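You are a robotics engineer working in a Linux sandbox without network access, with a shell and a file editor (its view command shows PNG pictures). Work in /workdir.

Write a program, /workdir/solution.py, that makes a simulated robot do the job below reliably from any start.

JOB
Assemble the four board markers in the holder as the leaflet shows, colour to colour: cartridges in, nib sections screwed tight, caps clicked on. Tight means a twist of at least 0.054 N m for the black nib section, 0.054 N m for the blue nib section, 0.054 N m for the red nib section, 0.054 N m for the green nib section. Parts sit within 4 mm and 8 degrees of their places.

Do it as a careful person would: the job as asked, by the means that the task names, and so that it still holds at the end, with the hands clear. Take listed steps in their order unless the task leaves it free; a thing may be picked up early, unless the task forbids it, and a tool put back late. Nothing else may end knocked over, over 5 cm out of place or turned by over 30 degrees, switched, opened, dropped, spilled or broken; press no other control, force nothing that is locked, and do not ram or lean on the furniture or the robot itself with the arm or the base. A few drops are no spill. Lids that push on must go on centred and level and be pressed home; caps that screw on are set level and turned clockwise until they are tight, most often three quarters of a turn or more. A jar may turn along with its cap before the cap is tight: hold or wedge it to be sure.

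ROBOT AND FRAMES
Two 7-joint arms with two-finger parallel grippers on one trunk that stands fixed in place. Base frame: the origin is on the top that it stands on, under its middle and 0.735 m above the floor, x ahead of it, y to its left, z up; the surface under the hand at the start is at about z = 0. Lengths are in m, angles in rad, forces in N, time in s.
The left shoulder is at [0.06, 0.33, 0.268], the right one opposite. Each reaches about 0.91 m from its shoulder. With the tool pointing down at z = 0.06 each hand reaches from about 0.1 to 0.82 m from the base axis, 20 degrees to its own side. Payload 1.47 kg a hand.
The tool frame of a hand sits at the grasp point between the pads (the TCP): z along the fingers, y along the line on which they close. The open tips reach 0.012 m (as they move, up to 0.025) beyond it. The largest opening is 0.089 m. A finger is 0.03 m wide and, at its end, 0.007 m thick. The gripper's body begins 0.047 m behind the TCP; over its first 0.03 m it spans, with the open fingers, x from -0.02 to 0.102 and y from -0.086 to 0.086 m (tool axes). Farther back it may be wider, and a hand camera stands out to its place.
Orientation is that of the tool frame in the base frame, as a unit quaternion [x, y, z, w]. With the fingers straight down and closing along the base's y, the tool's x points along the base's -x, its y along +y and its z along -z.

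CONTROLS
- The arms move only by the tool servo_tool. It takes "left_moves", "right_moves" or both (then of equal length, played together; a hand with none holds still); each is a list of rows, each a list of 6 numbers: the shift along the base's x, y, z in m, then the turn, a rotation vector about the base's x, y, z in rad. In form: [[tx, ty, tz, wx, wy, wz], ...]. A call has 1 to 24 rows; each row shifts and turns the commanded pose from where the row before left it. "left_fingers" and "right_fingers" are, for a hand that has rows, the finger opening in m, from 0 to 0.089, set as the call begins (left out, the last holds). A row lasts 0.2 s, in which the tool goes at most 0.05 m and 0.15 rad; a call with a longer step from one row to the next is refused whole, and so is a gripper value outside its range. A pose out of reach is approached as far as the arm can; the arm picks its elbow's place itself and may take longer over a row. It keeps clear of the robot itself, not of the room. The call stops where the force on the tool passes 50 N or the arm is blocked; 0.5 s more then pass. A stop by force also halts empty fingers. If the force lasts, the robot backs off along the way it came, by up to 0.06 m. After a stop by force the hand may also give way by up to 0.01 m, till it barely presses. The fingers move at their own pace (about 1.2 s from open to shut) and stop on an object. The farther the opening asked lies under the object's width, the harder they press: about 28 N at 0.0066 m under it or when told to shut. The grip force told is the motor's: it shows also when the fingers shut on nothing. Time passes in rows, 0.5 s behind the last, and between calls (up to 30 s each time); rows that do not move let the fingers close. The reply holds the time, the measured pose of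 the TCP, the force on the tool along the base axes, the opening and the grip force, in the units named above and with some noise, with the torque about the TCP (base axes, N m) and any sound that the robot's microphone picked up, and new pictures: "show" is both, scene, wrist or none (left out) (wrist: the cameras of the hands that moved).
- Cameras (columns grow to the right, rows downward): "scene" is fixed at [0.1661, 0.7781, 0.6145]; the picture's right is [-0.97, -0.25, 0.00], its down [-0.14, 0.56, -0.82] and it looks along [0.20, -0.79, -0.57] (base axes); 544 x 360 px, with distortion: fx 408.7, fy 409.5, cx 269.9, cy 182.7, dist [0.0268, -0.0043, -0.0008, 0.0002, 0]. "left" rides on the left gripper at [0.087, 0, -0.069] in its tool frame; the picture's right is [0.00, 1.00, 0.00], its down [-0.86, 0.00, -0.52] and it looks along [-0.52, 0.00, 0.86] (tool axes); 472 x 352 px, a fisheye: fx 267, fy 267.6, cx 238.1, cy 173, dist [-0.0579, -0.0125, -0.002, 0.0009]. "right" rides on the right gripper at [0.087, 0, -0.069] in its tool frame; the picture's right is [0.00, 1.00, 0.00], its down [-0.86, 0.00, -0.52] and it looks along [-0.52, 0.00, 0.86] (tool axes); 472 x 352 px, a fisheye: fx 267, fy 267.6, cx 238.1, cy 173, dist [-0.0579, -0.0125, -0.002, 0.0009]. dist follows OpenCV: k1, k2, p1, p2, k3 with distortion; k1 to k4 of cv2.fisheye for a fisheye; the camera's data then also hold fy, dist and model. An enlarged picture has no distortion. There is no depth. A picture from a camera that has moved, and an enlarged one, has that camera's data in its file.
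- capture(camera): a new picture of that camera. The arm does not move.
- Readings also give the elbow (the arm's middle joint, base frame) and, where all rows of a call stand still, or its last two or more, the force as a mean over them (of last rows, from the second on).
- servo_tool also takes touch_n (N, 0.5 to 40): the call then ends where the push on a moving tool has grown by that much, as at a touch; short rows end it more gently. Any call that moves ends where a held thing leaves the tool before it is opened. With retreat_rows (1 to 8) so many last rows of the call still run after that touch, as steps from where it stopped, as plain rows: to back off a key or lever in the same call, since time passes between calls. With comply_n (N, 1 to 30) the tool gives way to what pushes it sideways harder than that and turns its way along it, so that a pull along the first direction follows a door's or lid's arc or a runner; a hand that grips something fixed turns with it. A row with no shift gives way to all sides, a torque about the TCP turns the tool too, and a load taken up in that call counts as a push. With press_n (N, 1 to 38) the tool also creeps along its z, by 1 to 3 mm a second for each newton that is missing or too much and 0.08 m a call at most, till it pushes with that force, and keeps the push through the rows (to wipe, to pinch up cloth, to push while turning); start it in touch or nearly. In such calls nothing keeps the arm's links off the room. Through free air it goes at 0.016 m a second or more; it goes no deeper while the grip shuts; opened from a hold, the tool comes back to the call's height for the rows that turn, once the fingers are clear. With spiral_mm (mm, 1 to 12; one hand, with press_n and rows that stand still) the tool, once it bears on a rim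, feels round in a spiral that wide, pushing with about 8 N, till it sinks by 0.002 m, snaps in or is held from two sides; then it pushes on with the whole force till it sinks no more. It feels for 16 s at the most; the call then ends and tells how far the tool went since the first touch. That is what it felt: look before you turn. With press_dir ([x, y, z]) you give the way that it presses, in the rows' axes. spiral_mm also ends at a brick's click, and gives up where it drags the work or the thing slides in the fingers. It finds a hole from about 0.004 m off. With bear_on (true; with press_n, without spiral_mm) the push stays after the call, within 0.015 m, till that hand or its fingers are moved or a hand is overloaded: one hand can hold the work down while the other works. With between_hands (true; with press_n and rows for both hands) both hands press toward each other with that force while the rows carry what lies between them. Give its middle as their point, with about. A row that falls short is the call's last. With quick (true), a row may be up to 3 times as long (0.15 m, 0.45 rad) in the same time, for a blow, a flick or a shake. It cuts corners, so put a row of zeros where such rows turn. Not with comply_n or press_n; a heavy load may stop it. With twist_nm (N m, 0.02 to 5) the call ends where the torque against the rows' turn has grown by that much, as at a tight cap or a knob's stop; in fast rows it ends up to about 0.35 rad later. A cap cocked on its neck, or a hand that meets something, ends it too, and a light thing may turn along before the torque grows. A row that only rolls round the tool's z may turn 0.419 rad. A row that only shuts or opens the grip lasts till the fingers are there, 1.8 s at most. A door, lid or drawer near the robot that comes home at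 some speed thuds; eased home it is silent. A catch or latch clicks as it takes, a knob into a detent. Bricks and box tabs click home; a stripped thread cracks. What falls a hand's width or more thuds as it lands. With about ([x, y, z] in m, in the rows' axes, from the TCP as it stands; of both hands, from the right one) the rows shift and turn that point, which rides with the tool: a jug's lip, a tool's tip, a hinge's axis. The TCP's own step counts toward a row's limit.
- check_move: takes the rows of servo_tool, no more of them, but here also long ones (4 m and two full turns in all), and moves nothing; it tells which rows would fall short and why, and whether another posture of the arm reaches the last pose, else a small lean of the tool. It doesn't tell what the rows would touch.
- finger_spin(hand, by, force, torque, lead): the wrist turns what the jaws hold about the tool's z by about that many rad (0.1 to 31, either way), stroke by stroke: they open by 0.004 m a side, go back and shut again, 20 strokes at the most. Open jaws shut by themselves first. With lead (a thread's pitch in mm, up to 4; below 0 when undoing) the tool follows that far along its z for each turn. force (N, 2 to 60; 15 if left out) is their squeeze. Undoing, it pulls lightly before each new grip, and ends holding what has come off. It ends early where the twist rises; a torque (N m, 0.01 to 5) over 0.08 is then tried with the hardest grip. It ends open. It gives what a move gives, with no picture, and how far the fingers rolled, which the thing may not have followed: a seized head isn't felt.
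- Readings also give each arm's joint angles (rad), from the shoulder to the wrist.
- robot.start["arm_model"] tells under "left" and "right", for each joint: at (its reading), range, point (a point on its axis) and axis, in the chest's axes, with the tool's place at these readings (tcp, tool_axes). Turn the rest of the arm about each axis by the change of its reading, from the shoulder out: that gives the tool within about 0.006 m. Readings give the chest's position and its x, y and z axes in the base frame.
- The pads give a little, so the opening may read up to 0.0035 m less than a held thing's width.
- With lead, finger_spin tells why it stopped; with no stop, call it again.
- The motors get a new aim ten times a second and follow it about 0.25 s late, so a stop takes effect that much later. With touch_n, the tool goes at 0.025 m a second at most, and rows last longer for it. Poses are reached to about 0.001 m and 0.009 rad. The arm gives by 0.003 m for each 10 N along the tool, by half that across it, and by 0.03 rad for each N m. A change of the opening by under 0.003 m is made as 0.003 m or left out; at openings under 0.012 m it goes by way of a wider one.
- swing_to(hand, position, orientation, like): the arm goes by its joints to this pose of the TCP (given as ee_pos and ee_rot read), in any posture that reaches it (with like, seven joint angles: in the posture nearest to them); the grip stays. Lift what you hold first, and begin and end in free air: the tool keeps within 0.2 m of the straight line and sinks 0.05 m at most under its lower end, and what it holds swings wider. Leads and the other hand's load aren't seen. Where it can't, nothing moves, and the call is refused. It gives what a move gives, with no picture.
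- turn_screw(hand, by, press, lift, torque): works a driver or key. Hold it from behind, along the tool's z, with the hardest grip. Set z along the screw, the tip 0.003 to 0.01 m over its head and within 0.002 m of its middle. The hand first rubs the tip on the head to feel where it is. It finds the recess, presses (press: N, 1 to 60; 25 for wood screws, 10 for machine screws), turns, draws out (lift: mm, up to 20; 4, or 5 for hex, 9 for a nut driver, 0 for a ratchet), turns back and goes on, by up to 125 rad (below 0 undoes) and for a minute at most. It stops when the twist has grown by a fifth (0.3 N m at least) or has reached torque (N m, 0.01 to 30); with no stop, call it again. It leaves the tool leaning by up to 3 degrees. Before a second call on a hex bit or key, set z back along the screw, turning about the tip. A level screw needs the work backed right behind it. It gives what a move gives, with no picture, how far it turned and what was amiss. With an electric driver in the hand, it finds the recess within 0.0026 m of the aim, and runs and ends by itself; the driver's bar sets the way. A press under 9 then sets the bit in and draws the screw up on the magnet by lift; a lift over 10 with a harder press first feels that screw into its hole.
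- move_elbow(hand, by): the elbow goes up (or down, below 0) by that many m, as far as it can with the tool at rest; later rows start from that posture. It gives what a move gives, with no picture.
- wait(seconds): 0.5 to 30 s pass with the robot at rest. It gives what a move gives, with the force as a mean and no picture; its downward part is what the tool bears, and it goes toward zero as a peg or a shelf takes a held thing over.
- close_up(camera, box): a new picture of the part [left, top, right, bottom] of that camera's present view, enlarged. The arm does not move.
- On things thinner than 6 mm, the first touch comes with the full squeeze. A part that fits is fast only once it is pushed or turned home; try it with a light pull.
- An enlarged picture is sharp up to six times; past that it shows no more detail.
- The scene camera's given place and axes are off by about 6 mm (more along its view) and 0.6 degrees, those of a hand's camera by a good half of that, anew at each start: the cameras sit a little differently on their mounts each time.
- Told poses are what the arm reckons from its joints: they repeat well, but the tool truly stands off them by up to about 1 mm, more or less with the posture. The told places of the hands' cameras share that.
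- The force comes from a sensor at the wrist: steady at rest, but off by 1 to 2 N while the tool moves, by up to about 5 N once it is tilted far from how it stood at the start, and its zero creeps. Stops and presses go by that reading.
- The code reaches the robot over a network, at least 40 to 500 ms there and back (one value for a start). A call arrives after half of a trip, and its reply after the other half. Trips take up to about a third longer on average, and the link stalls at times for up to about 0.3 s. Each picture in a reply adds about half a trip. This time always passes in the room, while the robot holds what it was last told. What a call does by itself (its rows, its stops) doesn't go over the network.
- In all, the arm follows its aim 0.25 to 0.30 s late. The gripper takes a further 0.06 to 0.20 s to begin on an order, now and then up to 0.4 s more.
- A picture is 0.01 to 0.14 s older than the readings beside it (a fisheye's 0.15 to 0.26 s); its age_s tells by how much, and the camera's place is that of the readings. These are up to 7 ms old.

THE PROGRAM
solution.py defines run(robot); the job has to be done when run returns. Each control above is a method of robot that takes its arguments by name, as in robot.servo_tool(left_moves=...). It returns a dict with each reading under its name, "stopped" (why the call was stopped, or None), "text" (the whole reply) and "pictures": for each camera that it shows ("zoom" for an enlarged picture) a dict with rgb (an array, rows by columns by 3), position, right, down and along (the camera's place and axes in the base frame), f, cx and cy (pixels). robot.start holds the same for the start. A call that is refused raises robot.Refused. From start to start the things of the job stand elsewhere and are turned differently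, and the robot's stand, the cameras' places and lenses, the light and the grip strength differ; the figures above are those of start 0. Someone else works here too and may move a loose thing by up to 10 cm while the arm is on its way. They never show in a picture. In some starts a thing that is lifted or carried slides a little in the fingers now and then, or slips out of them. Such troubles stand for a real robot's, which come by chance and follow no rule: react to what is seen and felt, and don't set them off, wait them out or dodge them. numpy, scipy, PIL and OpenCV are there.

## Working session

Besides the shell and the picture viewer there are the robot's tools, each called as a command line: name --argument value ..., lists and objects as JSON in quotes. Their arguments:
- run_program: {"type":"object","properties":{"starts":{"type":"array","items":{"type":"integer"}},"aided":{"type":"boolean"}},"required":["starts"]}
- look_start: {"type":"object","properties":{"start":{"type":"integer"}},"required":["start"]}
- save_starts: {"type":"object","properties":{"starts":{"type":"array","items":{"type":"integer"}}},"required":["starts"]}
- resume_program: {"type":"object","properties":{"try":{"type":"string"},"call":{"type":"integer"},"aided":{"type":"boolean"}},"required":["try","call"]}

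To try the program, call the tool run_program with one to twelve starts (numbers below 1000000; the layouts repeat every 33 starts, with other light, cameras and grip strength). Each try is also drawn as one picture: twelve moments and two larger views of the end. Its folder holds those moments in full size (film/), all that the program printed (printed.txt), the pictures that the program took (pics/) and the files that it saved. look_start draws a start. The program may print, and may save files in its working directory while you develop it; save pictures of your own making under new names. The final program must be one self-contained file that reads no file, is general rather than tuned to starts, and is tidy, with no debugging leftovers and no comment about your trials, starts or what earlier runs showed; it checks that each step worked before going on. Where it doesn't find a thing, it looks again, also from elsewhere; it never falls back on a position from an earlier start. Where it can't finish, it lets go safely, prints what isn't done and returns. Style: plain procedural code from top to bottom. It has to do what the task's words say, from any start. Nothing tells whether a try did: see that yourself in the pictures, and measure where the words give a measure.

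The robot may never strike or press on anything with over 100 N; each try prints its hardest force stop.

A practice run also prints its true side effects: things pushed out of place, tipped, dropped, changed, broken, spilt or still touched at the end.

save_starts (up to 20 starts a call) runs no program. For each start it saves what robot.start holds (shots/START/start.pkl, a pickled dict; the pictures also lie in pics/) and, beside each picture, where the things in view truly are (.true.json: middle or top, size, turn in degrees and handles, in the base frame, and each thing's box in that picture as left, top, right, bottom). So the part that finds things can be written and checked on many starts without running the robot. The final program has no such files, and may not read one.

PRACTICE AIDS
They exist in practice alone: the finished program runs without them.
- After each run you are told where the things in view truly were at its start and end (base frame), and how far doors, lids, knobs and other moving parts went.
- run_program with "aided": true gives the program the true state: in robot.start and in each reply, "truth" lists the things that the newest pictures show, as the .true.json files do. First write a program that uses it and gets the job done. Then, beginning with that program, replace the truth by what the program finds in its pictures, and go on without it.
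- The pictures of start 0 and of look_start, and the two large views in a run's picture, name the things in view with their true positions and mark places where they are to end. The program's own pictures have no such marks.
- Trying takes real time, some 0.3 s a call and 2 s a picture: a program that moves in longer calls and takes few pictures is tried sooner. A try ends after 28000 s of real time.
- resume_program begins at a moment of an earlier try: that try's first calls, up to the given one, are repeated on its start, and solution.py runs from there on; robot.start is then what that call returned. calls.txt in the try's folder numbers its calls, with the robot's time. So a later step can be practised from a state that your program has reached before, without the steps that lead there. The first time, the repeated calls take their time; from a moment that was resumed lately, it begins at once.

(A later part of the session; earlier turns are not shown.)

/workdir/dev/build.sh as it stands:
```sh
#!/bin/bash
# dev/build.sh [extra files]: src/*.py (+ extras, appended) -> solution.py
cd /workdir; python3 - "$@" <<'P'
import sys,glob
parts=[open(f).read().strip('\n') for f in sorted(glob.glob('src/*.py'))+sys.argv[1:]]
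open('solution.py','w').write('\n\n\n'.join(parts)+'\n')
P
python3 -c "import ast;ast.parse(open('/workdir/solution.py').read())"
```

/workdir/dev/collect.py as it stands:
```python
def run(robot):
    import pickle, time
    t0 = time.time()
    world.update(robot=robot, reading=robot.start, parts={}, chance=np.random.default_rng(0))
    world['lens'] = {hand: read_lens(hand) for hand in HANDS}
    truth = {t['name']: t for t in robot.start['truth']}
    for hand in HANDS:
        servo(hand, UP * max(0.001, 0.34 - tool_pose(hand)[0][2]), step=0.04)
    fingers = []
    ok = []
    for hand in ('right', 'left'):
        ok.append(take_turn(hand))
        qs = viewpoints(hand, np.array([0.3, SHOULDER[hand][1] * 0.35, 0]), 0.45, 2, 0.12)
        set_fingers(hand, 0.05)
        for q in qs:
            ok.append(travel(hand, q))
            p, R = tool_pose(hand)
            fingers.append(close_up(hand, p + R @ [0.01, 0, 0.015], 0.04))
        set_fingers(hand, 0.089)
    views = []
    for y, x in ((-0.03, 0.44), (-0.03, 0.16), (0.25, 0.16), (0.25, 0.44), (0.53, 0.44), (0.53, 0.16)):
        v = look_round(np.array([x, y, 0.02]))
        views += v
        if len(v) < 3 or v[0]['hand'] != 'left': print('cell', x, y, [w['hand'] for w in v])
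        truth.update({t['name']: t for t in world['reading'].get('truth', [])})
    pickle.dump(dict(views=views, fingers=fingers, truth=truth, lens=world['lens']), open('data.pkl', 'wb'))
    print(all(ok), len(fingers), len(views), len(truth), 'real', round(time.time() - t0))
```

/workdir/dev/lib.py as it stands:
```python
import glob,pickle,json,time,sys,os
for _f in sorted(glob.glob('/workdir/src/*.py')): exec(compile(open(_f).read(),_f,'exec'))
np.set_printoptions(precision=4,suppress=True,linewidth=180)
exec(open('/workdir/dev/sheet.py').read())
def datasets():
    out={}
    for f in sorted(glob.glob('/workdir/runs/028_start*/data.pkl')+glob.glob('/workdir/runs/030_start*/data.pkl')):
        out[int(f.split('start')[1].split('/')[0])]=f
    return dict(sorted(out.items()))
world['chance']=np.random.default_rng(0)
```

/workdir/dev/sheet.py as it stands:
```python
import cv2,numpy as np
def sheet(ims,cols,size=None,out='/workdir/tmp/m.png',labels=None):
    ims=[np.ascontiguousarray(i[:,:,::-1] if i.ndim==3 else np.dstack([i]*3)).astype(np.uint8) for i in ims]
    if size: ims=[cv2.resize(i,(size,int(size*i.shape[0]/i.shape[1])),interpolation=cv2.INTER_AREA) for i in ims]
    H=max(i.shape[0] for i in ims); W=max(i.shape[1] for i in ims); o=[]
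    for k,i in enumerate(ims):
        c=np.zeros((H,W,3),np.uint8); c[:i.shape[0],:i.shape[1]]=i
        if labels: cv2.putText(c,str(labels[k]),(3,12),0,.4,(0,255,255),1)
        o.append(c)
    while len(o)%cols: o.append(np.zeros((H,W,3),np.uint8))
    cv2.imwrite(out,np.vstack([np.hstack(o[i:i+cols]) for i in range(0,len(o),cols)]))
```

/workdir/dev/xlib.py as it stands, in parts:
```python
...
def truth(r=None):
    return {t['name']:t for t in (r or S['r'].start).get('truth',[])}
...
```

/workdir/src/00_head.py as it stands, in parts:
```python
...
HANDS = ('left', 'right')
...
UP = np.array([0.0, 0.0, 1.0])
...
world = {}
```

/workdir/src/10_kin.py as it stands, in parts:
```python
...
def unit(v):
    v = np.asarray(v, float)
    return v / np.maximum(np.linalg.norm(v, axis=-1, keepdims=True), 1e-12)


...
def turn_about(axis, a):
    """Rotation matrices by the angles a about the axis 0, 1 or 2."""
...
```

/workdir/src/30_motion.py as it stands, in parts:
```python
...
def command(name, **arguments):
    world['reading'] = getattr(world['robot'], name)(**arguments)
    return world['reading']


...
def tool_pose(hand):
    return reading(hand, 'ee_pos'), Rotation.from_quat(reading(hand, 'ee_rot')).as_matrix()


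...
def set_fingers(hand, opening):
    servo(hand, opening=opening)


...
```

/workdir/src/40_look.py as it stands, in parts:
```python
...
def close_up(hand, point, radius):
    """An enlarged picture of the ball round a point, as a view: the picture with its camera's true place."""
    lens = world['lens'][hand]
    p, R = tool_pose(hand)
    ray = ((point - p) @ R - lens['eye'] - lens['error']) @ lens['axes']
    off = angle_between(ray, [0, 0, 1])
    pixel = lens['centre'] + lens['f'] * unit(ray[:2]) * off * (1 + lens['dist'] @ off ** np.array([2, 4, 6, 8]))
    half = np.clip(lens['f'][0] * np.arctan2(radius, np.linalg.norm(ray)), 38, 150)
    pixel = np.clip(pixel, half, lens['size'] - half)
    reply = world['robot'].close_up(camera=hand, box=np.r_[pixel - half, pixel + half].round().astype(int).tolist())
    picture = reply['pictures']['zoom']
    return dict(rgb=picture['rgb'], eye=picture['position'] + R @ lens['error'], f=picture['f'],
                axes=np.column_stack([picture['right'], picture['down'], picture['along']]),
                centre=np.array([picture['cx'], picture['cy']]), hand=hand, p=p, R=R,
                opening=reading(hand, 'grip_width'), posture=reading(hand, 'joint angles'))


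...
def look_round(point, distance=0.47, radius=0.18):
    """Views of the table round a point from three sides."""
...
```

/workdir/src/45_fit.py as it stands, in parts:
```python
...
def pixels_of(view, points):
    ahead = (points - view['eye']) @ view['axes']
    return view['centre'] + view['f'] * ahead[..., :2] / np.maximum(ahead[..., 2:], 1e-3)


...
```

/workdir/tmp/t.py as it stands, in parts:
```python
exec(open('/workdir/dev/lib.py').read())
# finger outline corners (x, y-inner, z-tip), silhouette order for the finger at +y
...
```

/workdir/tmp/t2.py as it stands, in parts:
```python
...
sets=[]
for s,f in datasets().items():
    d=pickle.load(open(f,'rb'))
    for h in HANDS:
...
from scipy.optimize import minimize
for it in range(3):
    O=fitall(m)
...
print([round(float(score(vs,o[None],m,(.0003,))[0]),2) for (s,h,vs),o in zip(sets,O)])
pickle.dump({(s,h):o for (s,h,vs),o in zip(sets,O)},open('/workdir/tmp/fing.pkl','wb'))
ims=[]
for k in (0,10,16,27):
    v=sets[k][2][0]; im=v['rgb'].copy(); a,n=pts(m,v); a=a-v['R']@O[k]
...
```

```bash
cd /workdir
python3 - <<'E'
def sub(f,a,b):
    s=open(f).read(); assert a in s,(f,a); open(f,'w').write(s.replace(a,b))
sub('src/40_look.py','''    lens = world['lens'][hand]
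    p, R = tool_pose(hand)
    ray =''','''    lens = world['lens'][hand]
    command('wait', seconds=0.6)
    p, R = tool_pose(hand)
    ray =''')
sub('dev/collect.py',"set_fingers(hand, 0.05)","set_fingers(hand, 0.04)")
sub('dev/collect.py',"    pickle.dump(dict(views=views, ","""    near = {}
    for name in ('black nib section', 'black marker cap', 'red marker cap', 'green nib section'):
        if name in truth:
            near[name] = look_round(np.array(truth[name]['centre']), 0.29, 0.06)
    near['marker holder'] = look_round(np.array(truth['marker holder']['centre']), 0.34, 0.11)
    print([len(v) for v in near.values()])
    pickle.dump(dict(views=views, near=near, """)
E
dev/build.sh dev/collect.py
```

```text
(no output)
```

run_program --starts '[1,4,6,7,8,10,11,12]' --aided true

```text
start 1: the program ran to its end; ended at 186 s after 154 calls; force stops 0; side effects: none; picture: runs/031_start1/film.png
truly, at the start (base frame, m): marker holder middle [0.367, 0.075, 0.024], turned -90.0 degrees; black barrel middle [0.487, 0.215, 0.055], turned -90.0 degrees; black ink cartridge middle [0.487, 0.015, 0.06], turned -90.0 degrees; blue barrel middle [0.487, 0.315, 0.055], turned -90.0 degrees; blue ink cartridge middle [0.487, -0.085, 0.06], turned -90.0 degrees; red barrel middle [0.487, 0.165, 0.055], turned -90.0 degrees; red ink cartridge middle [0.487, 0.065, 0.06], turned -90.0 degrees; green barrel middle [0.487, 0.265, 0.055], turned -90.0 degrees; green ink cartridge middle [0.487, -0.035, 0.06], turned -90.0 degrees; black nib section middle [0.306, 0.247, 0.017], turned 110.0 degrees; black marker cap middle [0.309, 0.013, 0.019], turned -73.0 degrees; blue nib section middle [0.181, 0.3, 0.009], turned -170.0 degrees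; blue marker cap middle [0.307, 0.316, 0.019], turned -105.0 degrees; red nib section middle [0.133, 0.166, 0.009], turned -84.0 degrees; red marker cap middle [0.318, -0.068, 0.019], turned -72.0 degrees; green nib section middle [0.349, 0.313, 0.017], turned -40.0 degrees
truly, at the end (base frame, m): marker holder middle [0.367, 0.075, 0.024], turned -90.0 degrees; black barrel middle [0.487, 0.215, 0.055], turned -90.0 degrees; black ink cartridge middle [0.487, 0.015, 0.06], turned -90.0 degrees; blue barrel middle [0.487, 0.315, 0.055], turned -90.0 degrees; blue ink cartridge middle [0.487, -0.085, 0.06], turned -90.0 degrees; red barrel middle [0.487, 0.165, 0.055], turned -90.0 degrees; red ink cartridge middle [0.487, 0.065, 0.06], turned -90.0 degrees; green barrel middle [0.487, 0.265, 0.055], turned -90.0 degrees; green ink cartridge middle [0.487, -0.035, 0.06], turned -90.0 degrees; black nib section middle [0.306, 0.247, 0.017], turned 110.0 degrees; black marker cap middle [0.309, 0.013, 0.019], turned -73.0 degrees; blue nib section middle [0.181, 0.3, 0.009], turned -170.0 degrees; blue marker cap middle [0.307, 0.316, 0.019], turned -105.0 degrees; red nib section middle [0.133, 0.166, 0.009], turned -84.0 degrees; red marker cap middle [0.318, -0.068, 0.019], turned -72.0 degrees; green nib section middle [0.349, 0.313, 0.017], turned -40.0 degrees
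[3, 3, 3, 3, 3]
True 4 18 16 real 105

start 4: the program ran to its end; ended at 208 s after 154 calls; force stops 0; side effects: none; picture: runs/031_start4/film.png
truly, at the start (base frame, m): marker holder middle [0.408, 0.113, 0.024], turned -86.0 degrees; black barrel middle [0.487, 0.215, 0.055], turned -90.0 degrees; black ink cartridge middle [0.487, 0.015, 0.06], turned -90.0 degrees; blue barrel middle [0.487, 0.315, 0.055], turned -90.0 degrees; blue ink cartridge middle [0.487, -0.085, 0.06], turned -90.0 degrees; red barrel middle [0.487, 0.165, 0.055], turned -90.0 degrees; red ink cartridge middle [0.487, 0.065, 0.06], turned -90.0 degrees; green barrel middle [0.487, 0.265, 0.055], turned -90.0 degrees; green ink cartridge middle [0.487, -0.035, 0.06], turned -90.0 degrees; black nib section middle [0.213, 0.2, 0.017], turned 132.0 degrees; black marker cap middle [0.348, 0.226, 0.019], turned 2.0 degrees; blue nib section middle [0.334, 0.318, 0.017], turned 30.0 degrees; blue marker cap middle [0.252, 0.019, 0.019], turned 10.0 degrees; red nib section middle [0.317, 0.099, 0.017], turned -64.0 degrees; red marker cap middle [0.157, 0.265, 0.011], turned 37.0 degrees; green nib section middle [0.231, 0.113, 0.017], turned 24.0 degrees
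truly, at the end (base frame, m): marker holder middle [0.408, 0.113, 0.024], turned -86.0 degrees; black barrel middle [0.487, 0.215, 0.055], turned -90.0 degrees; black ink cartridge middle [0.487, 0.015, 0.06], turned -90.0 degrees; blue barrel middle [0.487, 0.315, 0.055], turned -90.0 degrees; blue ink cartridge middle [0.487, -0.085, 0.06], turned -90.0 degrees; red barrel middle [0.487, 0.165, 0.055], turned -90.0 degrees; red ink cartridge middle [0.487, 0.065, 0.06], turned -90.0 degrees; green barrel middle [0.487, 0.265, 0.055], turned -90.0 degrees; green ink cartridge middle [0.487, -0.035, 0.06], turned -90.0 degrees; black nib section middle [0.213, 0.2, 0.017], turned 132.0 degrees; black marker cap middle [0.348, 0.226, 0.019], turned 2.0 degrees; blue nib section middle [0.334, 0.318, 0.017], turned 30.0 degrees; blue marker cap middle [0.252, 0.019, 0.019], turned 10.0 degrees; red nib section middle [0.317, 0.099, 0.017], turned -64.0 degrees; red marker cap middle [0.157, 0.265, 0.011], turned 37.0 degrees; green nib section middle [0.231, 0.113, 0.017], turned 24.0 degrees
[3, 3, 3, 3, 3]
True 4 18 16 real 106

start 6: the program ran to its end; ended at 208 s after 167 calls; force stops 0; side effects: none; picture: runs/031_start6/film.png
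truly, at the start (base frame, m): marker holder middle [0.319, 0.106, 0.024], turned 97.0 degrees; black barrel middle [0.437, 0.215, 0.055], turned -90.0 degrees; black ink cartridge middle [0.437, 0.015, 0.06], turned -90.0 degrees; blue barrel middle [0.437, 0.315, 0.055], turned -90.0 degrees; blue ink cartridge middle [0.437, -0.085, 0.06], turned -90.0 degrees; red barrel middle [0.437, 0.165, 0.055], turned -90.0 degrees; red ink cartridge middle [0.437, 0.065, 0.06], turned -90.0 degrees; green barrel middle [0.437, 0.265, 0.055], turned -90.0 degrees; green ink cartridge middle [0.437, -0.035, 0.06], turned -90.0 degrees; black nib section middle [0.243, 0.261, 0.017], turned 120.0 degrees; black marker cap middle [0.461, 0.106, 0.019], turned -26.0 degrees; blue nib section middle [0.191, 0.168, 0.017], turned -88.0 degrees; blue marker cap middle [0.134, 0.23, 0.015], turned -148.0 degrees; red nib section middle [0.093, 0.121, 0.009], turned -49.0 degrees; red marker cap middle [0.32, -0.061, 0.019], turned -41.0 degrees; green nib section middle [0.404, 0.095, 0.017], turned -42.0 degrees
truly, at the end (base frame, m): marker holder middle [0.319, 0.106, 0.024], turned 97.0 degrees; black barrel middle [0.437, 0.215, 0.055], turned -90.0 degrees; black ink cartridge middle [0.437, 0.015, 0.06], turned -90.0 degrees; blue barrel middle [0.437, 0.315, 0.055], turned -90.0 degrees; blue ink cartridge middle [0.437, -0.085, 0.06], turned -90.0 degrees; red barrel middle [0.437, 0.165, 0.055], turned -90.0 degrees; red ink cartridge middle [0.437, 0.065, 0.06], turned -90.0 degrees; green barrel middle [0.437, 0.265, 0.055], turned -90.0 degrees; green ink cartridge middle [0.437, -0.035, 0.06], turned -90.0 degrees; black nib section middle [0.243, 0.261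, 0.017], turned 120.0 degrees; black marker cap middle [0.461, 0.106, 0.019], turned -26.0 degrees; blue nib section middle [0.191, 0.168, 0.017], turned -88.0 degrees; blue marker cap middle [0.134, 0.23, 0.015], turned -148.0 degrees; red nib section middle [0.093, 0.121, 0.009], turned -49.0 degrees; red marker cap middle [0.32, -0.061, 0.019], turned -41.0 degrees; green nib section middle [0.404, 0.095, 0.017], turned -42.0 degrees
[3, 3, 3, 3, 3]
True 4 18 16 real 115

start 7: the program ran to its end; ended at 192 s after 156 calls; force stops 0; side effects: none; picture: runs/031_start7/film.png
truly, at the start (base frame, m): marker holder middle [0.381, 0.119, 0.024], turned -90.0 degrees; black barrel middle [0.487, 0.265, 0.055], turned -90.0 degrees; black ink cartridge middle [0.487, 0.065, 0.06], turned -90.0 degrees; blue barrel middle [0.487, 0.365, 0.055], turned -90.0 degrees; blue ink cartridge middle [0.487, -0.035, 0.06], turned -90.0 degrees; red barrel middle [0.487, 0.215, 0.055], turned -90.0 degrees; red ink cartridge middle [0.487, 0.115, 0.06], turned -90.0 degrees; green barrel middle [0.487, 0.315, 0.055], turned -90.0 degrees; green ink cartridge middle [0.487, 0.015, 0.06], turned -90.0 degrees; black nib section middle [0.258, 0.154, 0.017], turned 161.0 degrees; black marker cap middle [0.185, 0.074, 0.015], turned 150.0 degrees; blue nib section middle [0.372, 0.339, 0.017], turned 72.0 degrees; blue marker cap middle [0.453, 0.265, 0.019], turned -2.0 degrees; red nib section middle [0.072, 0.179, 0.009], turned 131.0 degrees; red marker cap middle [0.306, 0.236, 0.019], turned -138.0 degrees; green nib section middle [0.212, 0.263, 0.017], turned -59.0 degrees
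truly, at the end (base frame, m): marker holder middle [0.381, 0.119, 0.024], turned -90.0 degrees; black barrel middle [0.487, 0.265, 0.055], turned -90.0 degrees; black ink cartridge middle [0.487, 0.065, 0.06], turned -90.0 degrees; blue barrel middle [0.487, 0.365, 0.055], turned -90.0 degrees; blue ink cartridge middle [0.487, -0.035, 0.06], turned -90.0 degrees; red barrel middle [0.487, 0.215, 0.055], turned -90.0 degrees; red ink cartridge middle [0.487, 0.115, 0.06], turned -90.0 degrees; green barrel middle [0.487, 0.315, 0.055], turned -90.0 degrees; green ink cartridge middle [0.487, 0.015, 0.06], turned -90.0 degrees; black nib section middle [0.258, 0.154, 0.017], turned 161.0 degrees; black marker cap middle [0.185, 0.074, 0.015], turned 150.0 degrees; blue nib section middle [0.372, 0.339, 0.017], turned 72.0 degrees; blue marker cap middle [0.453, 0.265, 0.019], turned -2.0 degrees; red nib section middle [0.072, 0.179, 0.009], turned 131.0 degrees; red marker cap middle [0.306, 0.236, 0.019], turned -138.0 degrees; green nib section middle [0.212, 0.263, 0.017], turned -59.0 degrees
[3, 3, 3, 3, 3]
True 4 18 16 real 103

start 8: the program ran to its end; ended at 208 s after 157 calls; force stops 0; side effects: none; picture: runs/031_start8/film.png
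truly, at the start (base frame, m): marker holder middle [0.392, 0.135, 0.024], turned -88.0 degrees; black barrel middle [0.487, 0.215, 0.055], turned -90.0 degrees; black ink cartridge middle [0.487, 0.015, 0.06], turned -90.0 degrees; blue barrel middle [0.487, 0.315, 0.055], turned -90.0 degrees; blue ink cartridge middle [0.487, -0.085, 0.06], turned -90.0 degrees; red barrel middle [0.487, 0.165, 0.055], turned -90.0 degrees; red ink cartridge middle [0.487, 0.065, 0.06], turned -90.0 degrees; green barrel middle [0.487, 0.265, 0.055], turned -90.0 degrees; green ink cartridge middle [0.487, -0.035, 0.06], turned -90.0 degrees; black nib section middle [0.166, 0.042, 0.009], turned -121.0 degrees; black marker cap middle [0.212, -0.032, 0.019], turned -21.0 degrees; blue nib section middle [0.109, 0.142, 0.009], turned -145.0 degrees; blue marker cap middle [0.381, 0.368, 0.019], turned -32.0 degrees; red nib section middle [0.297, 0.249, 0.017], turned -129.0 degrees; red marker cap middle [0.251, 0.188, 0.019], turned 25.0 degrees; green nib section middle [0.303, 0.102, 0.017], turned -163.0 degrees
truly, at the end (base frame, m): marker holder middle [0.392, 0.135, 0.024], turned -88.0 degrees; black barrel middle [0.487, 0.215, 0.055], turned -90.0 degrees; black ink cartridge middle [0.487, 0.015, 0.06], turned -90.0 degrees; blue barrel middle [0.487, 0.315, 0.055], turned -90.0 degrees; blue ink cartridge middle [0.487, -0.085, 0.06], turned -90.0 degrees; red barrel middle [0.487, 0.165, 0.055], turned -90.0 degrees; red ink cartridge middle [0.487, 0.065, 0.06], turned -90.0 degrees; green barrel middle [0.487, 0.265, 0.055], turned -90.0 degrees; green ink cartridge middle [0.487, -0.035, 0.06], turned -90.0 degrees; black nib section middle [0.166,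 0.042, 0.009], turned -121.0 degrees; black marker cap middle [0.212, -0.032, 0.019], turned -21.0 degrees; blue nib section middle [0.109, 0.142, 0.009], turned -145.0 degrees; blue marker cap middle [0.381, 0.368, 0.019], turned -32.0 degrees; red nib section middle [0.297, 0.249, 0.017], turned -129.0 degrees; red marker cap middle [0.251, 0.188, 0.019], turned 25.0 degrees; green nib section middle [0.303, 0.102, 0.017], turned -163.0 degrees
[3, 3, 3, 3, 3]
True 4 18 16 real 106

start 10: the program ran to its end; ended at 200 s after 157 calls; force stops 0; side effects: none; picture: runs/031_start10/film.png
truly, at the start (base frame, m): marker holder middle [0.311, 0.115, 0.024], turned -80.0 degrees; black barrel middle [0.437, 0.215, 0.055], turned -90.0 degrees; black ink cartridge middle [0.437, 0.015, 0.06], turned -90.0 degrees; blue barrel middle [0.437, 0.315, 0.055], turned -90.0 degrees; blue ink cartridge middle [0.437, -0.085, 0.06], turned -90.0 degrees; red barrel middle [0.437, 0.165, 0.055], turned -90.0 degrees; red ink cartridge middle [0.437, 0.065, 0.06], turned -90.0 degrees; green barrel middle [0.437, 0.265, 0.055], turned -90.0 degrees; green ink cartridge middle [0.437, -0.035, 0.06], turned -90.0 degrees; black nib section middle [0.398, 0.171, 0.017], turned -83.0 degrees; black marker cap middle [0.206, -0.002, 0.019], turned -179.0 degrees; blue nib section middle [0.36, 0.366, 0.017], turned 64.0 degrees; blue marker cap middle [0.192, 0.259, 0.019], turned -106.0 degrees; red nib section middle [0.384, 0.278, 0.017], turned 165.0 degrees; red marker cap middle [0.154, 0.208, 0.019], turned -134.0 degrees; green nib section middle [0.063, 0.218, 0.009], turned 61.0 degrees
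truly, at the end (base frame, m): marker holder middle [0.311, 0.115, 0.024], turned -80.0 degrees; black barrel middle [0.437, 0.215, 0.055], turned -90.0 degrees; black ink cartridge middle [0.437, 0.015, 0.06], turned -90.0 degrees; blue barrel middle [0.437, 0.315, 0.055], turned -90.0 degrees; blue ink cartridge middle [0.437, -0.085, 0.06], turned -90.0 degrees; red barrel middle [0.437, 0.165, 0.055], turned -90.0 degrees; red ink cartridge middle [0.437, 0.065, 0.06], turned -90.0 degrees; green barrel middle [0.437, 0.265, 0.055], turned -90.0 degrees; green ink cartridge middle [0.437, -0.035, 0.06], turned -90.0 degrees; black nib section middle [0.398, 0.171, 0.017], turned -83.0 degrees; black marker cap middle [0.206, -0.002, 0.019], turned -179.0 degrees; blue nib section middle [0.36, 0.366, 0.017], turned 64.0 degrees; blue marker cap middle [0.192, 0.259, 0.019], turned -106.0 degrees; red nib section middle [0.384, 0.278, 0.017], turned 165.0 degrees; red marker cap middle [0.154, 0.208, 0.019], turned -134.0 degrees; green nib section middle [0.063, 0.218, 0.009], turned 61.0 degrees
[3, 3, 3, 3, 3]
True 4 18 16 real 113

start 11: the program ran to its end; ended at 236 s after 154 calls; force stops 0; side effects: none; picture: runs/031_start11/film.png
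truly, at the start (base frame, m): marker holder middle [0.367, 0.125, 0.024], turned -90.0 degrees; black barrel middle [0.487, 0.265, 0.055], turned -90.0 degrees; black ink cartridge middle [0.487, 0.065, 0.06], turned -90.0 degrees; blue barrel middle [0.487, 0.365, 0.055], turned -90.0 degrees; blue ink cartridge middle [0.487, -0.035, 0.06], turned -90.0 degrees; red barrel middle [0.487, 0.215, 0.055], turned -90.0 degrees; red ink cartridge middle [0.487, 0.115, 0.06], turned -90.0 degrees; green barrel middle [0.487, 0.315, 0.055], turned -90.0 degrees; green ink cartridge middle [0.487, 0.015, 0.06], turned -90.0 degrees; black nib section middle [0.245, 0.302, 0.017], turned 150.0 degrees; black marker cap middle [0.262, 0.174, 0.019], turned 123.0 degrees; blue nib section middle [0.174, -0.004, 0.009], turned -51.0 degrees; blue marker cap middle [0.356, 0.313, 0.019], turned -142.0 degrees; red nib section middle [0.163, 0.109, 0.009], turned 52.0 degrees; red marker cap middle [0.357, 0.374, 0.019], turned -169.0 degrees; green nib section middle [0.155, 0.202, 0.009], turned 150.0 degrees
truly, at the end (base frame, m): marker holder middle [0.367, 0.125, 0.024], turned -90.0 degrees; black barrel middle [0.487, 0.265, 0.055], turned -90.0 degrees; black ink cartridge middle [0.487, 0.065, 0.06], turned -90.0 degrees; blue barrel middle [0.487, 0.365, 0.055], turned -90.0 degrees; blue ink cartridge middle [0.487, -0.035, 0.06], turned -90.0 degrees; red barrel middle [0.487, 0.215, 0.055], turned -90.0 degrees; red ink cartridge middle [0.487, 0.115, 0.06], turned -90.0 degrees; green barrel middle [0.487, 0.315, 0.055], turned -90.0 degrees; green ink cartridge middle [0.487, 0.015, 0.06], turned -90.0 degrees; black nib section middle [0.245, 0.302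, 0.017], turned 150.0 degrees; black marker cap middle [0.262, 0.174, 0.019], turned 123.0 degrees; blue nib section middle [0.174, -0.004, 0.009], turned -51.0 degrees; blue marker cap middle [0.356, 0.313, 0.019], turned -142.0 degrees; red nib section middle [0.163, 0.109, 0.009], turned 52.0 degrees; red marker cap middle [0.357, 0.374, 0.019], turned -169.0 degrees; green nib section middle [0.155, 0.202, 0.009], turned 150.0 degrees
[3, 3, 3, 3, 3]
True 4 18 16 real 119

start 12: the program ran to its end; ended at 192 s after 153 calls; force stops 0; side effects: none; picture: runs/031_start12/film.png
truly, at the start (base frame, m): marker holder middle [0.382, 0.071, 0.024], turned 75.0 degrees; black barrel middle [0.487, 0.265, 0.055], turned -90.0 degrees; black ink cartridge middle [0.487, 0.065, 0.06], turned -90.0 degrees; blue barrel middle [0.487, 0.365, 0.055], turned -90.0 degrees; blue ink cartridge middle [0.487, -0.035, 0.06], turned -90.0 degrees; red barrel middle [0.487, 0.215, 0.055], turned -90.0 degrees; red ink cartridge middle [0.487, 0.115, 0.06], turned -90.0 degrees; green barrel middle [0.487, 0.315, 0.055], turned -90.0 degrees; green ink cartridge middle [0.487, 0.015, 0.06], turned -90.0 degrees; black nib section middle [0.177, 0.336, 0.009], turned -171.0 degrees; black marker cap middle [0.207, 0.262, 0.019], turned 17.0 degrees; blue nib section middle [0.214, 0.143, 0.017], turned -88.0 degrees; blue marker cap middle [0.252, 0.315, 0.019], turned -29.0 degrees; red nib section middle [0.154, 0.242, 0.009], turned 40.0 degrees; red marker cap middle [0.169, -0.011, 0.011], turned -100.0 degrees; green nib section middle [0.303, 0.202, 0.017], turned -72.0 degrees
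truly, at the end (base frame, m): marker holder middle [0.382, 0.071, 0.024], turned 75.0 degrees; black barrel middle [0.487, 0.265, 0.055], turned -90.0 degrees; black ink cartridge middle [0.487, 0.065, 0.06], turned -90.0 degrees; blue barrel middle [0.487, 0.365, 0.055], turned -90.0 degrees; blue ink cartridge middle [0.487, -0.035, 0.06], turned -90.0 degrees; red barrel middle [0.487, 0.215, 0.055], turned -90.0 degrees; red ink cartridge middle [0.487, 0.115, 0.06], turned -90.0 degrees; green barrel middle [0.487, 0.315, 0.055], turned -90.0 degrees; green ink cartridge middle [0.487, 0.015, 0.06], turned -90.0 degrees; black nib section middle [0.177, 0.336, 0.009], turned -171.0 degrees; black marker cap middle [0.207, 0.262, 0.019], turned 17.0 degrees; blue nib section middle [0.214, 0.143, 0.017], turned -88.0 degrees; blue marker cap middle [0.252, 0.315, 0.019], turned -29.0 degrees; red nib section middle [0.154, 0.242, 0.009], turned 40.0 degrees; red marker cap middle [0.169, -0.011, 0.011], turned -100.0 degrees; green nib section middle [0.303, 0.202, 0.017], turned -72.0 degrees
[3, 3, 3, 3, 3]
True 4 18 16 real 108
```

```bash
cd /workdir
python3 - <<'E'
s=open('/workdir/dev/lib.py').read()
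s=s.replace("def datasets():","def datasets(new=False):").replace("+glob.glob('/workdir/runs/030_start*/data.pkl')):","+glob.glob('/workdir/runs/03[01]_start*/data.pkl')):\n        if new and '/031' not in f: continue")
open('/workdir/dev/lib.py','w').write(s)
E
sed -i 's/datasets()/datasets(True)/; s/for k in (0,10,16,27)/for k in (0,5,10,15)/; s/range(3):/range(5):/' tmp/t2.py; python3 tmp/t2.py
```

```text
0 [  0.     6.63 -20.94  10.21  -1.27 -15.85] 0.44304955 [-1.7892 -0.7144  2.2943] [3.3549 1.4785 4.0655]
1 [  0.     6.68 -20.86  10.22  -1.53 -15.99] 0.45153007 [-1.4556 -0.6719  1.7452] [3.2855 1.47   3.842 ]
2 [  0.     6.68 -20.82  10.23  -1.74 -16.04] 0.45115238 [-1.3005 -0.7159  1.8255] [3.3025 1.484  3.7528]
3 [  0.     6.7  -20.73  10.24  -1.92 -16.08] 0.45352143 [-1.3033 -0.7623  1.3846] [3.1325 1.4734 3.7318]
4 [  0.     6.73 -20.58  10.26  -1.84 -15.95] 0.4576183 [-1.2575 -0.7827  1.3623] [3.1405 1.4905 3.7136]
[0.45, 0.34, 0.39, 0.54, 0.38, 0.39, 0.4, 0.47, 0.41, 0.63, 0.49, 0.49, 0.46, 0.64, 0.39, 0.39]
```

View /workdir/tmp/m.png

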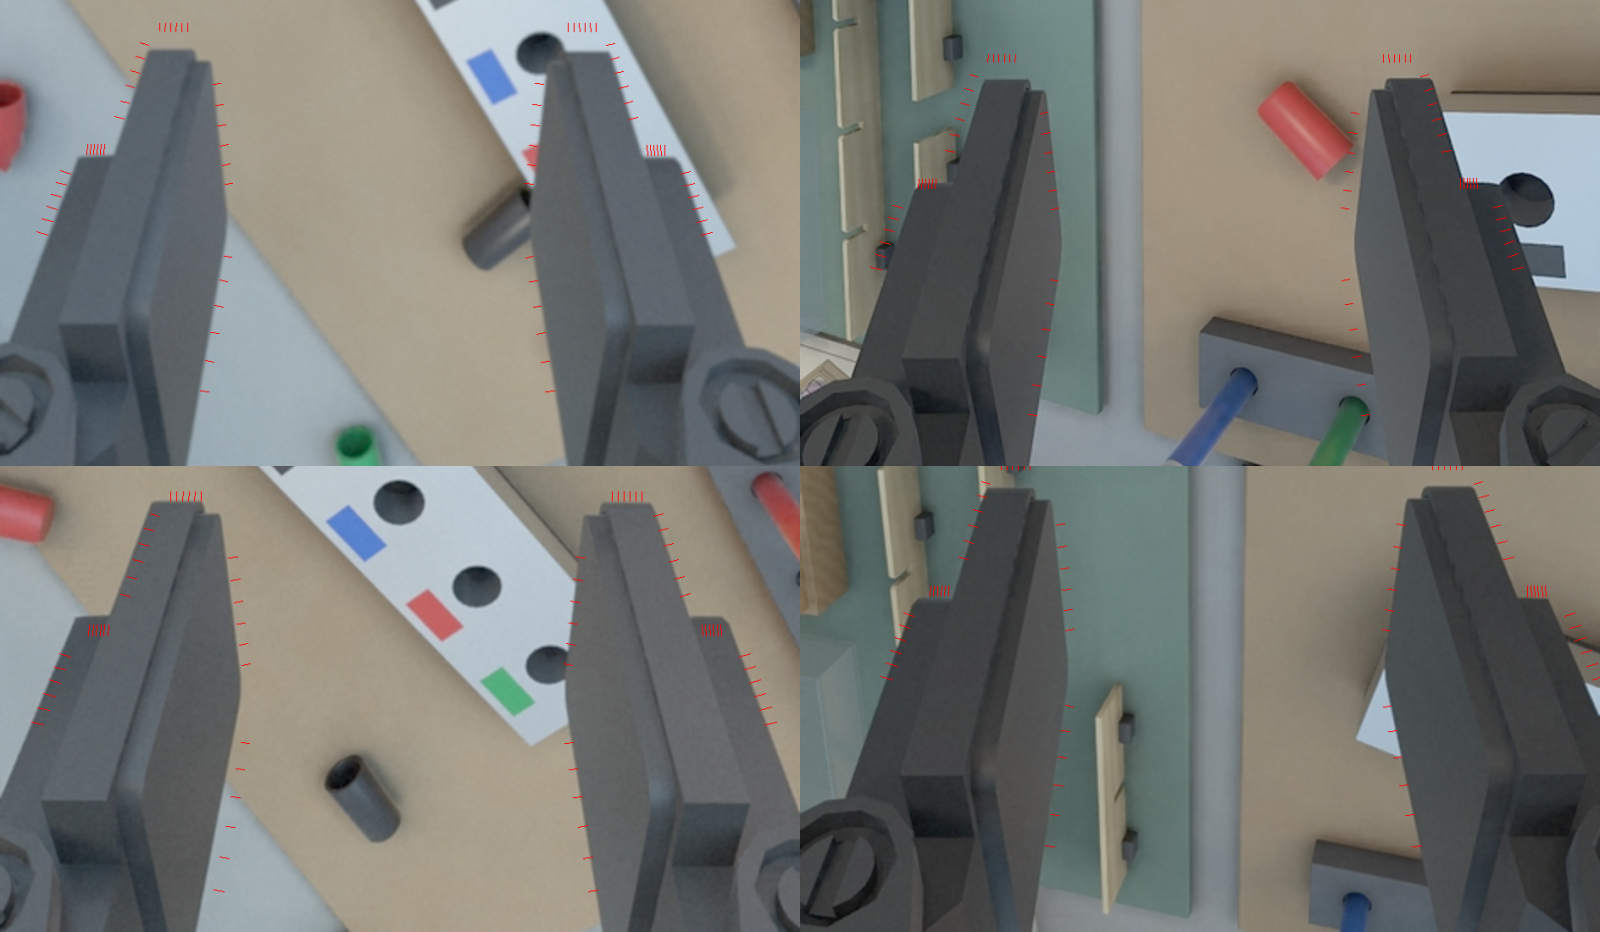

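```bash
cd /workdir; python3 - <<'E'
exec(open('/workdir/dev/lib.py').read())
for s in (1,6,10):
    d=pickle.load(open(datasets()[s],'rb'))
    print(s,[np.round(((v['eye']-v['p'])@v['R']-d['lens'][v['hand']]['eye'])*1000,1).tolist() for v in d['fingers']+d['views'][:4]])
    print('  rot',[np.round(Rotation.from_matrix(v['R'].T@v['axes']@d['lens'][v['hand']]['axes'].T).as_rotvec()*1000,1).tolist() for v in d['fingers']+d['views'][:4]])
    print('  ',[(v['f'],v['centre'].tolist(),float(v['opening'])) for v in d['fingers']], d['lens']['left']['eye'])
E
```

```text
1 [[-0.1, -0.1, -0.4], [-0.1, -1.2, 0.1], [0.2, 1.5, -0.1], [1.3, 0.3, 0.2], [0.8, -0.5, 0.2], [1.6, 1.5, 0.9], [1.5, 0.9, -0.1], [1.4, 1.1, -0.1]]
  rot [[-0.0, 1.1, -1.8], [1.6, -0.8, -0.3], [1.6, -1.5, 1.0], [-2.9, -2.2, 1.0], [-2.6, -0.3, 0.7], [0.3, -3.6, -0.5], [-1.1, -3.4, 1.7], [-1.0, -3.8, 0.3]]
   [(579.4, [240.5, 91.6], 0.04), (574.3, [238.9, 92.5], 0.04), (588.9, [228.7, 94.0], 0.04), (586.6, [230.3, 98.5], 0.04)] [ 0.0862 -0.0008 -0.0704]
6 [[0.2, 0.0, -0.2], [-0.8, -0.8, -0.4], [0.9, 1.4, 0.2], [0.7, -0.2, 0.2], [0.6, -0.8, 0.5], [1.3, 0.4, 0.3], [1.3, 0.3, 0.0], [1.0, -0.1, -0.3]]
  rot [[-0.4, -0.5, -0.7], [2.5, -0.2, -0.1], [1.5, 0.4, 0.4], [0.1, -2.6, -0.6], [-0.4, -2.0, -0.6], [0.6, -1.1, -0.2], [3.2, -2.0, -0.3], [0.7, -3.2, -1.8]]
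   [(580.5, [240.6, 94.4], 0.0396), (583.1, [242.0, 90.7], 0.0396), (587.7, [233.2, 100.3], 0.0404), (587.7, [233.2, 101.5], 0.0404)] [ 0.0861 -0.0005 -0.0705]
10 [[0.2, -0.1, 0.1], [-0.6, 0.7, 0.1], [1.0, -1.4, 0.2], [-0.6, -0.7, -0.0], [-0.8, -1.2, -0.1], [0.0, -1.1, -0.5], [-0.8, -1.6, -0.2], [-0.6, -1.0, 0.1]]
  rot [[0.5, -1.4, -2.0], [1.7, -0.4, 0.3], [0.2, 1.9, 0.6], [0.5, -0.3, 2.2], [-0.3, 0.2, 2.3], [3.0, 1.1, 2.4], [0.8, 0.7, 1.0], [2.0, 0.0, 0.2]]
   [(582.8, [236.1, 91.4], 0.0396), (583.1, [230.2, 92.1], 0.0396), (590.3, [243.5, 96.6], 0.04), (586.6, [241.9, 98.5], 0.04)] [ 0.0867  0.0009 -0.0702]
```

```bash
cd /workdir
cat >> dev/lib.py <<'E'
def load(s,err=None):
    d=pickle.load(open(datasets()[s],'rb'))
    allv=d['views']+d['fingers']+[v for vs in d.get('near',{}).values() for v in vs]
    for v in allv:
        L=d['lens'][v['hand']]; v['told']=(v['eye'],v['axes'])
        v['eye']=v['p']+v['R']@(L['eye']+(err[s,v['hand']] if err else 0)); v['axes']=v['R']@L['axes']
    d['all']=allv
    return d
E
sed -i "s/d=pickle.load(open(f,'rb'))/d=load(s)/" tmp/t2.py; python3 tmp/t2.py; python3 - <<'E'
exec(open('/workdir/dev/lib.py').read())
E_=[];A=[]
for s in datasets():
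    d=load(s)
    for h in HANDS:
        vs=[v for v in d['all'] if v['hand']==h]
        E_.append(np.mean([(v['told'][0]-v['p'])@v['R'] for v in vs],0)); A.append(Rotation.from_matrix([v['R'].T@v['told'][1] for v in vs]).mean().as_rotvec())
print(np.mean(E_,0),np.std(E_,0),np.mean(A,0),np.std(A,0)); print(Rotation.from_rotvec(np.mean(A,0)).as_matrix())
E
```

```text
0 [  0.     6.69 -20.89  10.17  -1.57 -15.85] 0.6255866 [-1.5775 -0.645   1.2252] [3.3181 1.5043 3.8381]
1 [  0.     6.71 -20.74  10.22  -1.64 -15.68] 0.63179344 [-1.5673 -0.6543  1.0273] [3.3027 1.5201 3.7387]
2 [  0.     6.79 -20.58  10.29  -1.64 -15.61] 0.6339098 [-1.4628 -0.6559  1.0473] [3.3081 1.5206 3.7267]
3 [  0.     7.26 -17.76  10.8    0.12 -14.14] 0.7339401 [-1.2857 -0.6585  1.0282] [3.3146 1.5235 3.7041]
4 [  0.     7.28 -17.59  10.82  -0.18 -14.26] 0.78318566 [-0.0807 -0.664   2.4781] [3.4468 1.536  3.4867]
[0.83, 0.74, 0.8, 0.84, 0.73, 0.79, 0.85, 0.73, 0.85, 0.88, 0.83, 0.71, 0.83, 0.85, 0.83, 0.76]
[ 0.0866 -0.     -0.0696] [0.0003 0.0002 0.0008] [-0.4257 -0.4259  1.5283] [0.0009 0.0006 0.001 ]
[[ 0.0002 -0.856  -0.5171]
 [ 1.      0.0003 -0.    ]
 [ 0.0002 -0.5171  0.856 ]]
```

View /workdir/tmp/m.png

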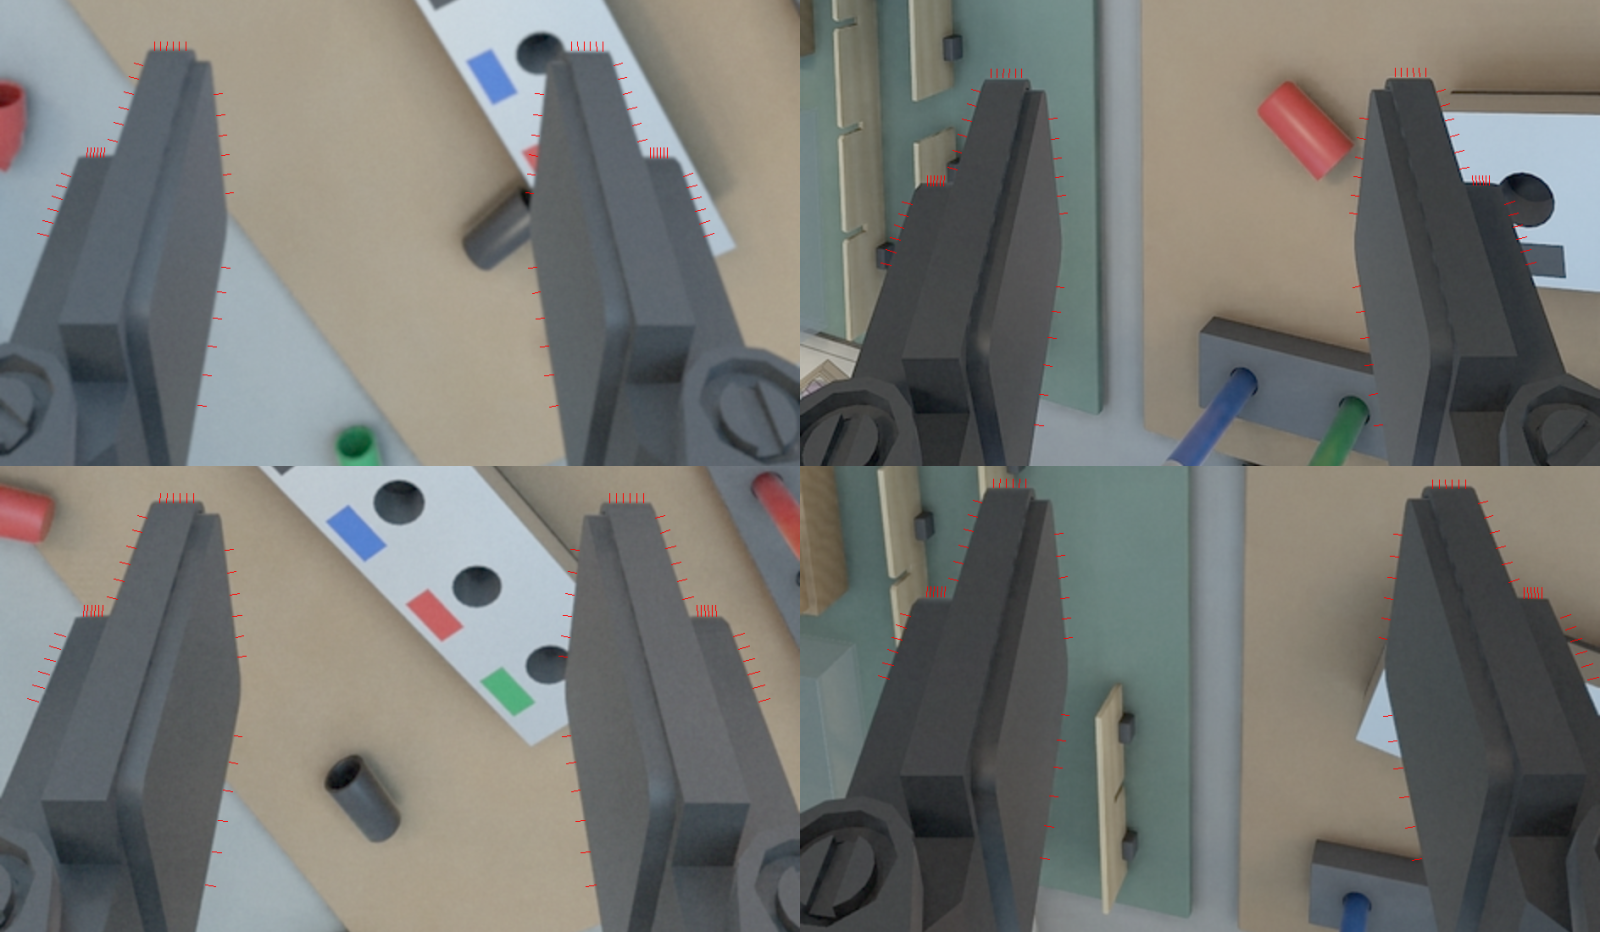

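```bash
cd /workdir; cat > tmp/t3.py <<'E'
exec(open('/workdir/dev/lib.py').read())
err=pickle.load(open('/workdir/tmp/fing.pkl','rb'))
def rgbat(v,P):
    return cv2.remap(v['rgb'],pixels_of(v,P).astype(np.float32),None,cv2.INTER_CUBIC)
ims=[]
for s in (1,8):
    d=load(s,err); t=d['truth']['marker holder']; A=turn_about(2,np.radians(t['yaw']))
    X,Y=np.meshgrid(np.arange(-.115,.115,.00025),np.arange(.04,-.04,-.00025))
    P=np.stack([X,Y,X*0+.016],-1)@A.T+t['centre']
    im=np.mean([rgbat(v,P) for v in d['near']['marker holder']],0).astype(np.uint8)
    for x in np.arange(-.11,.111,.01): cv2.line(im,(int((x+.115)*4000),0),(int((x+.115)*4000),8),(255,255,0))
    for y in np.arange(-.03,.031,.01): cv2.line(im,(0,int((.04-y)*4000)),(10,int((.04-y)*4000)),(255,255,0))
    ims.append(im)
    g=im.astype(float); r=g[:,:,0]-g[:,:,1]; ys,xs=np.nonzero(r>r.max()/2); print('red tag',X[0,xs].min(),X[0,xs].max(),Y[ys,0].min(),Y[ys,0].max())
    dk=(g.max(2)<90)&(np.abs(X-.025)<.013)&(Y>-.008)&(Y<.02); print('hole',X[dk].mean(),Y[dk].mean(),np.sqrt(dk.sum()/np.pi)*.25)
# rods: unwrap the side facing each camera
d=load(1,err); row=[]
for name,r in (('red barrel',.0098),('black barrel',.0098),('red ink cartridge',.0058),('black ink cartridge',.0058)):
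    c=np.array(d['truth'][name]['centre'])*[1,1,0]
    vs=[v for v in d['all'] if v['opening']>.08 and ((pixels_of(v,c+[[0,0,.01],[0,0,.11]])>5)&(pixels_of(v,c+[[0,0,.01],[0,0,.11]])<467)).all()]
    vs.sort(key=lambda v:unit(v['eye']-c)[2])
    for v in vs[:2]:
        f=unit((v['eye']-c)*[1,1,0]); sd=np.cross(UP,f)
        W,Z=np.meshgrid(np.arange(-.014,.014,.00025),np.arange(.118,.008,-.00025))
        im=rgbat(v,c+W[...,None]*sd+np.sqrt(np.maximum(r*r-W*W,0))[...,None]*f+Z[...,None]*UP)
        for k in range(11): cv2.line(im,(0,k*40),(10,k*40),(255,255,0)); cv2.putText(im,str(110-k*10),(0,k*40+10),0,.3,(255,255,0))
        row.append(im)
row=np.hstack(row)
sheet([np.vstack(ims),row],2)
E
python3 tmp/t3.py
```

```text
red tag 0.013000000000000109 0.03575000000000013 -0.02750000000000006 -0.01625000000000005
hole 0.024572222222222342 0.0003772401433691424 9.12457832477467
red tag 0.012250000000000108 0.03550000000000013 -0.02725000000000006 -0.01575000000000005
hole 0.024030584528466004 0.000739569752281583 9.568379226055622
```

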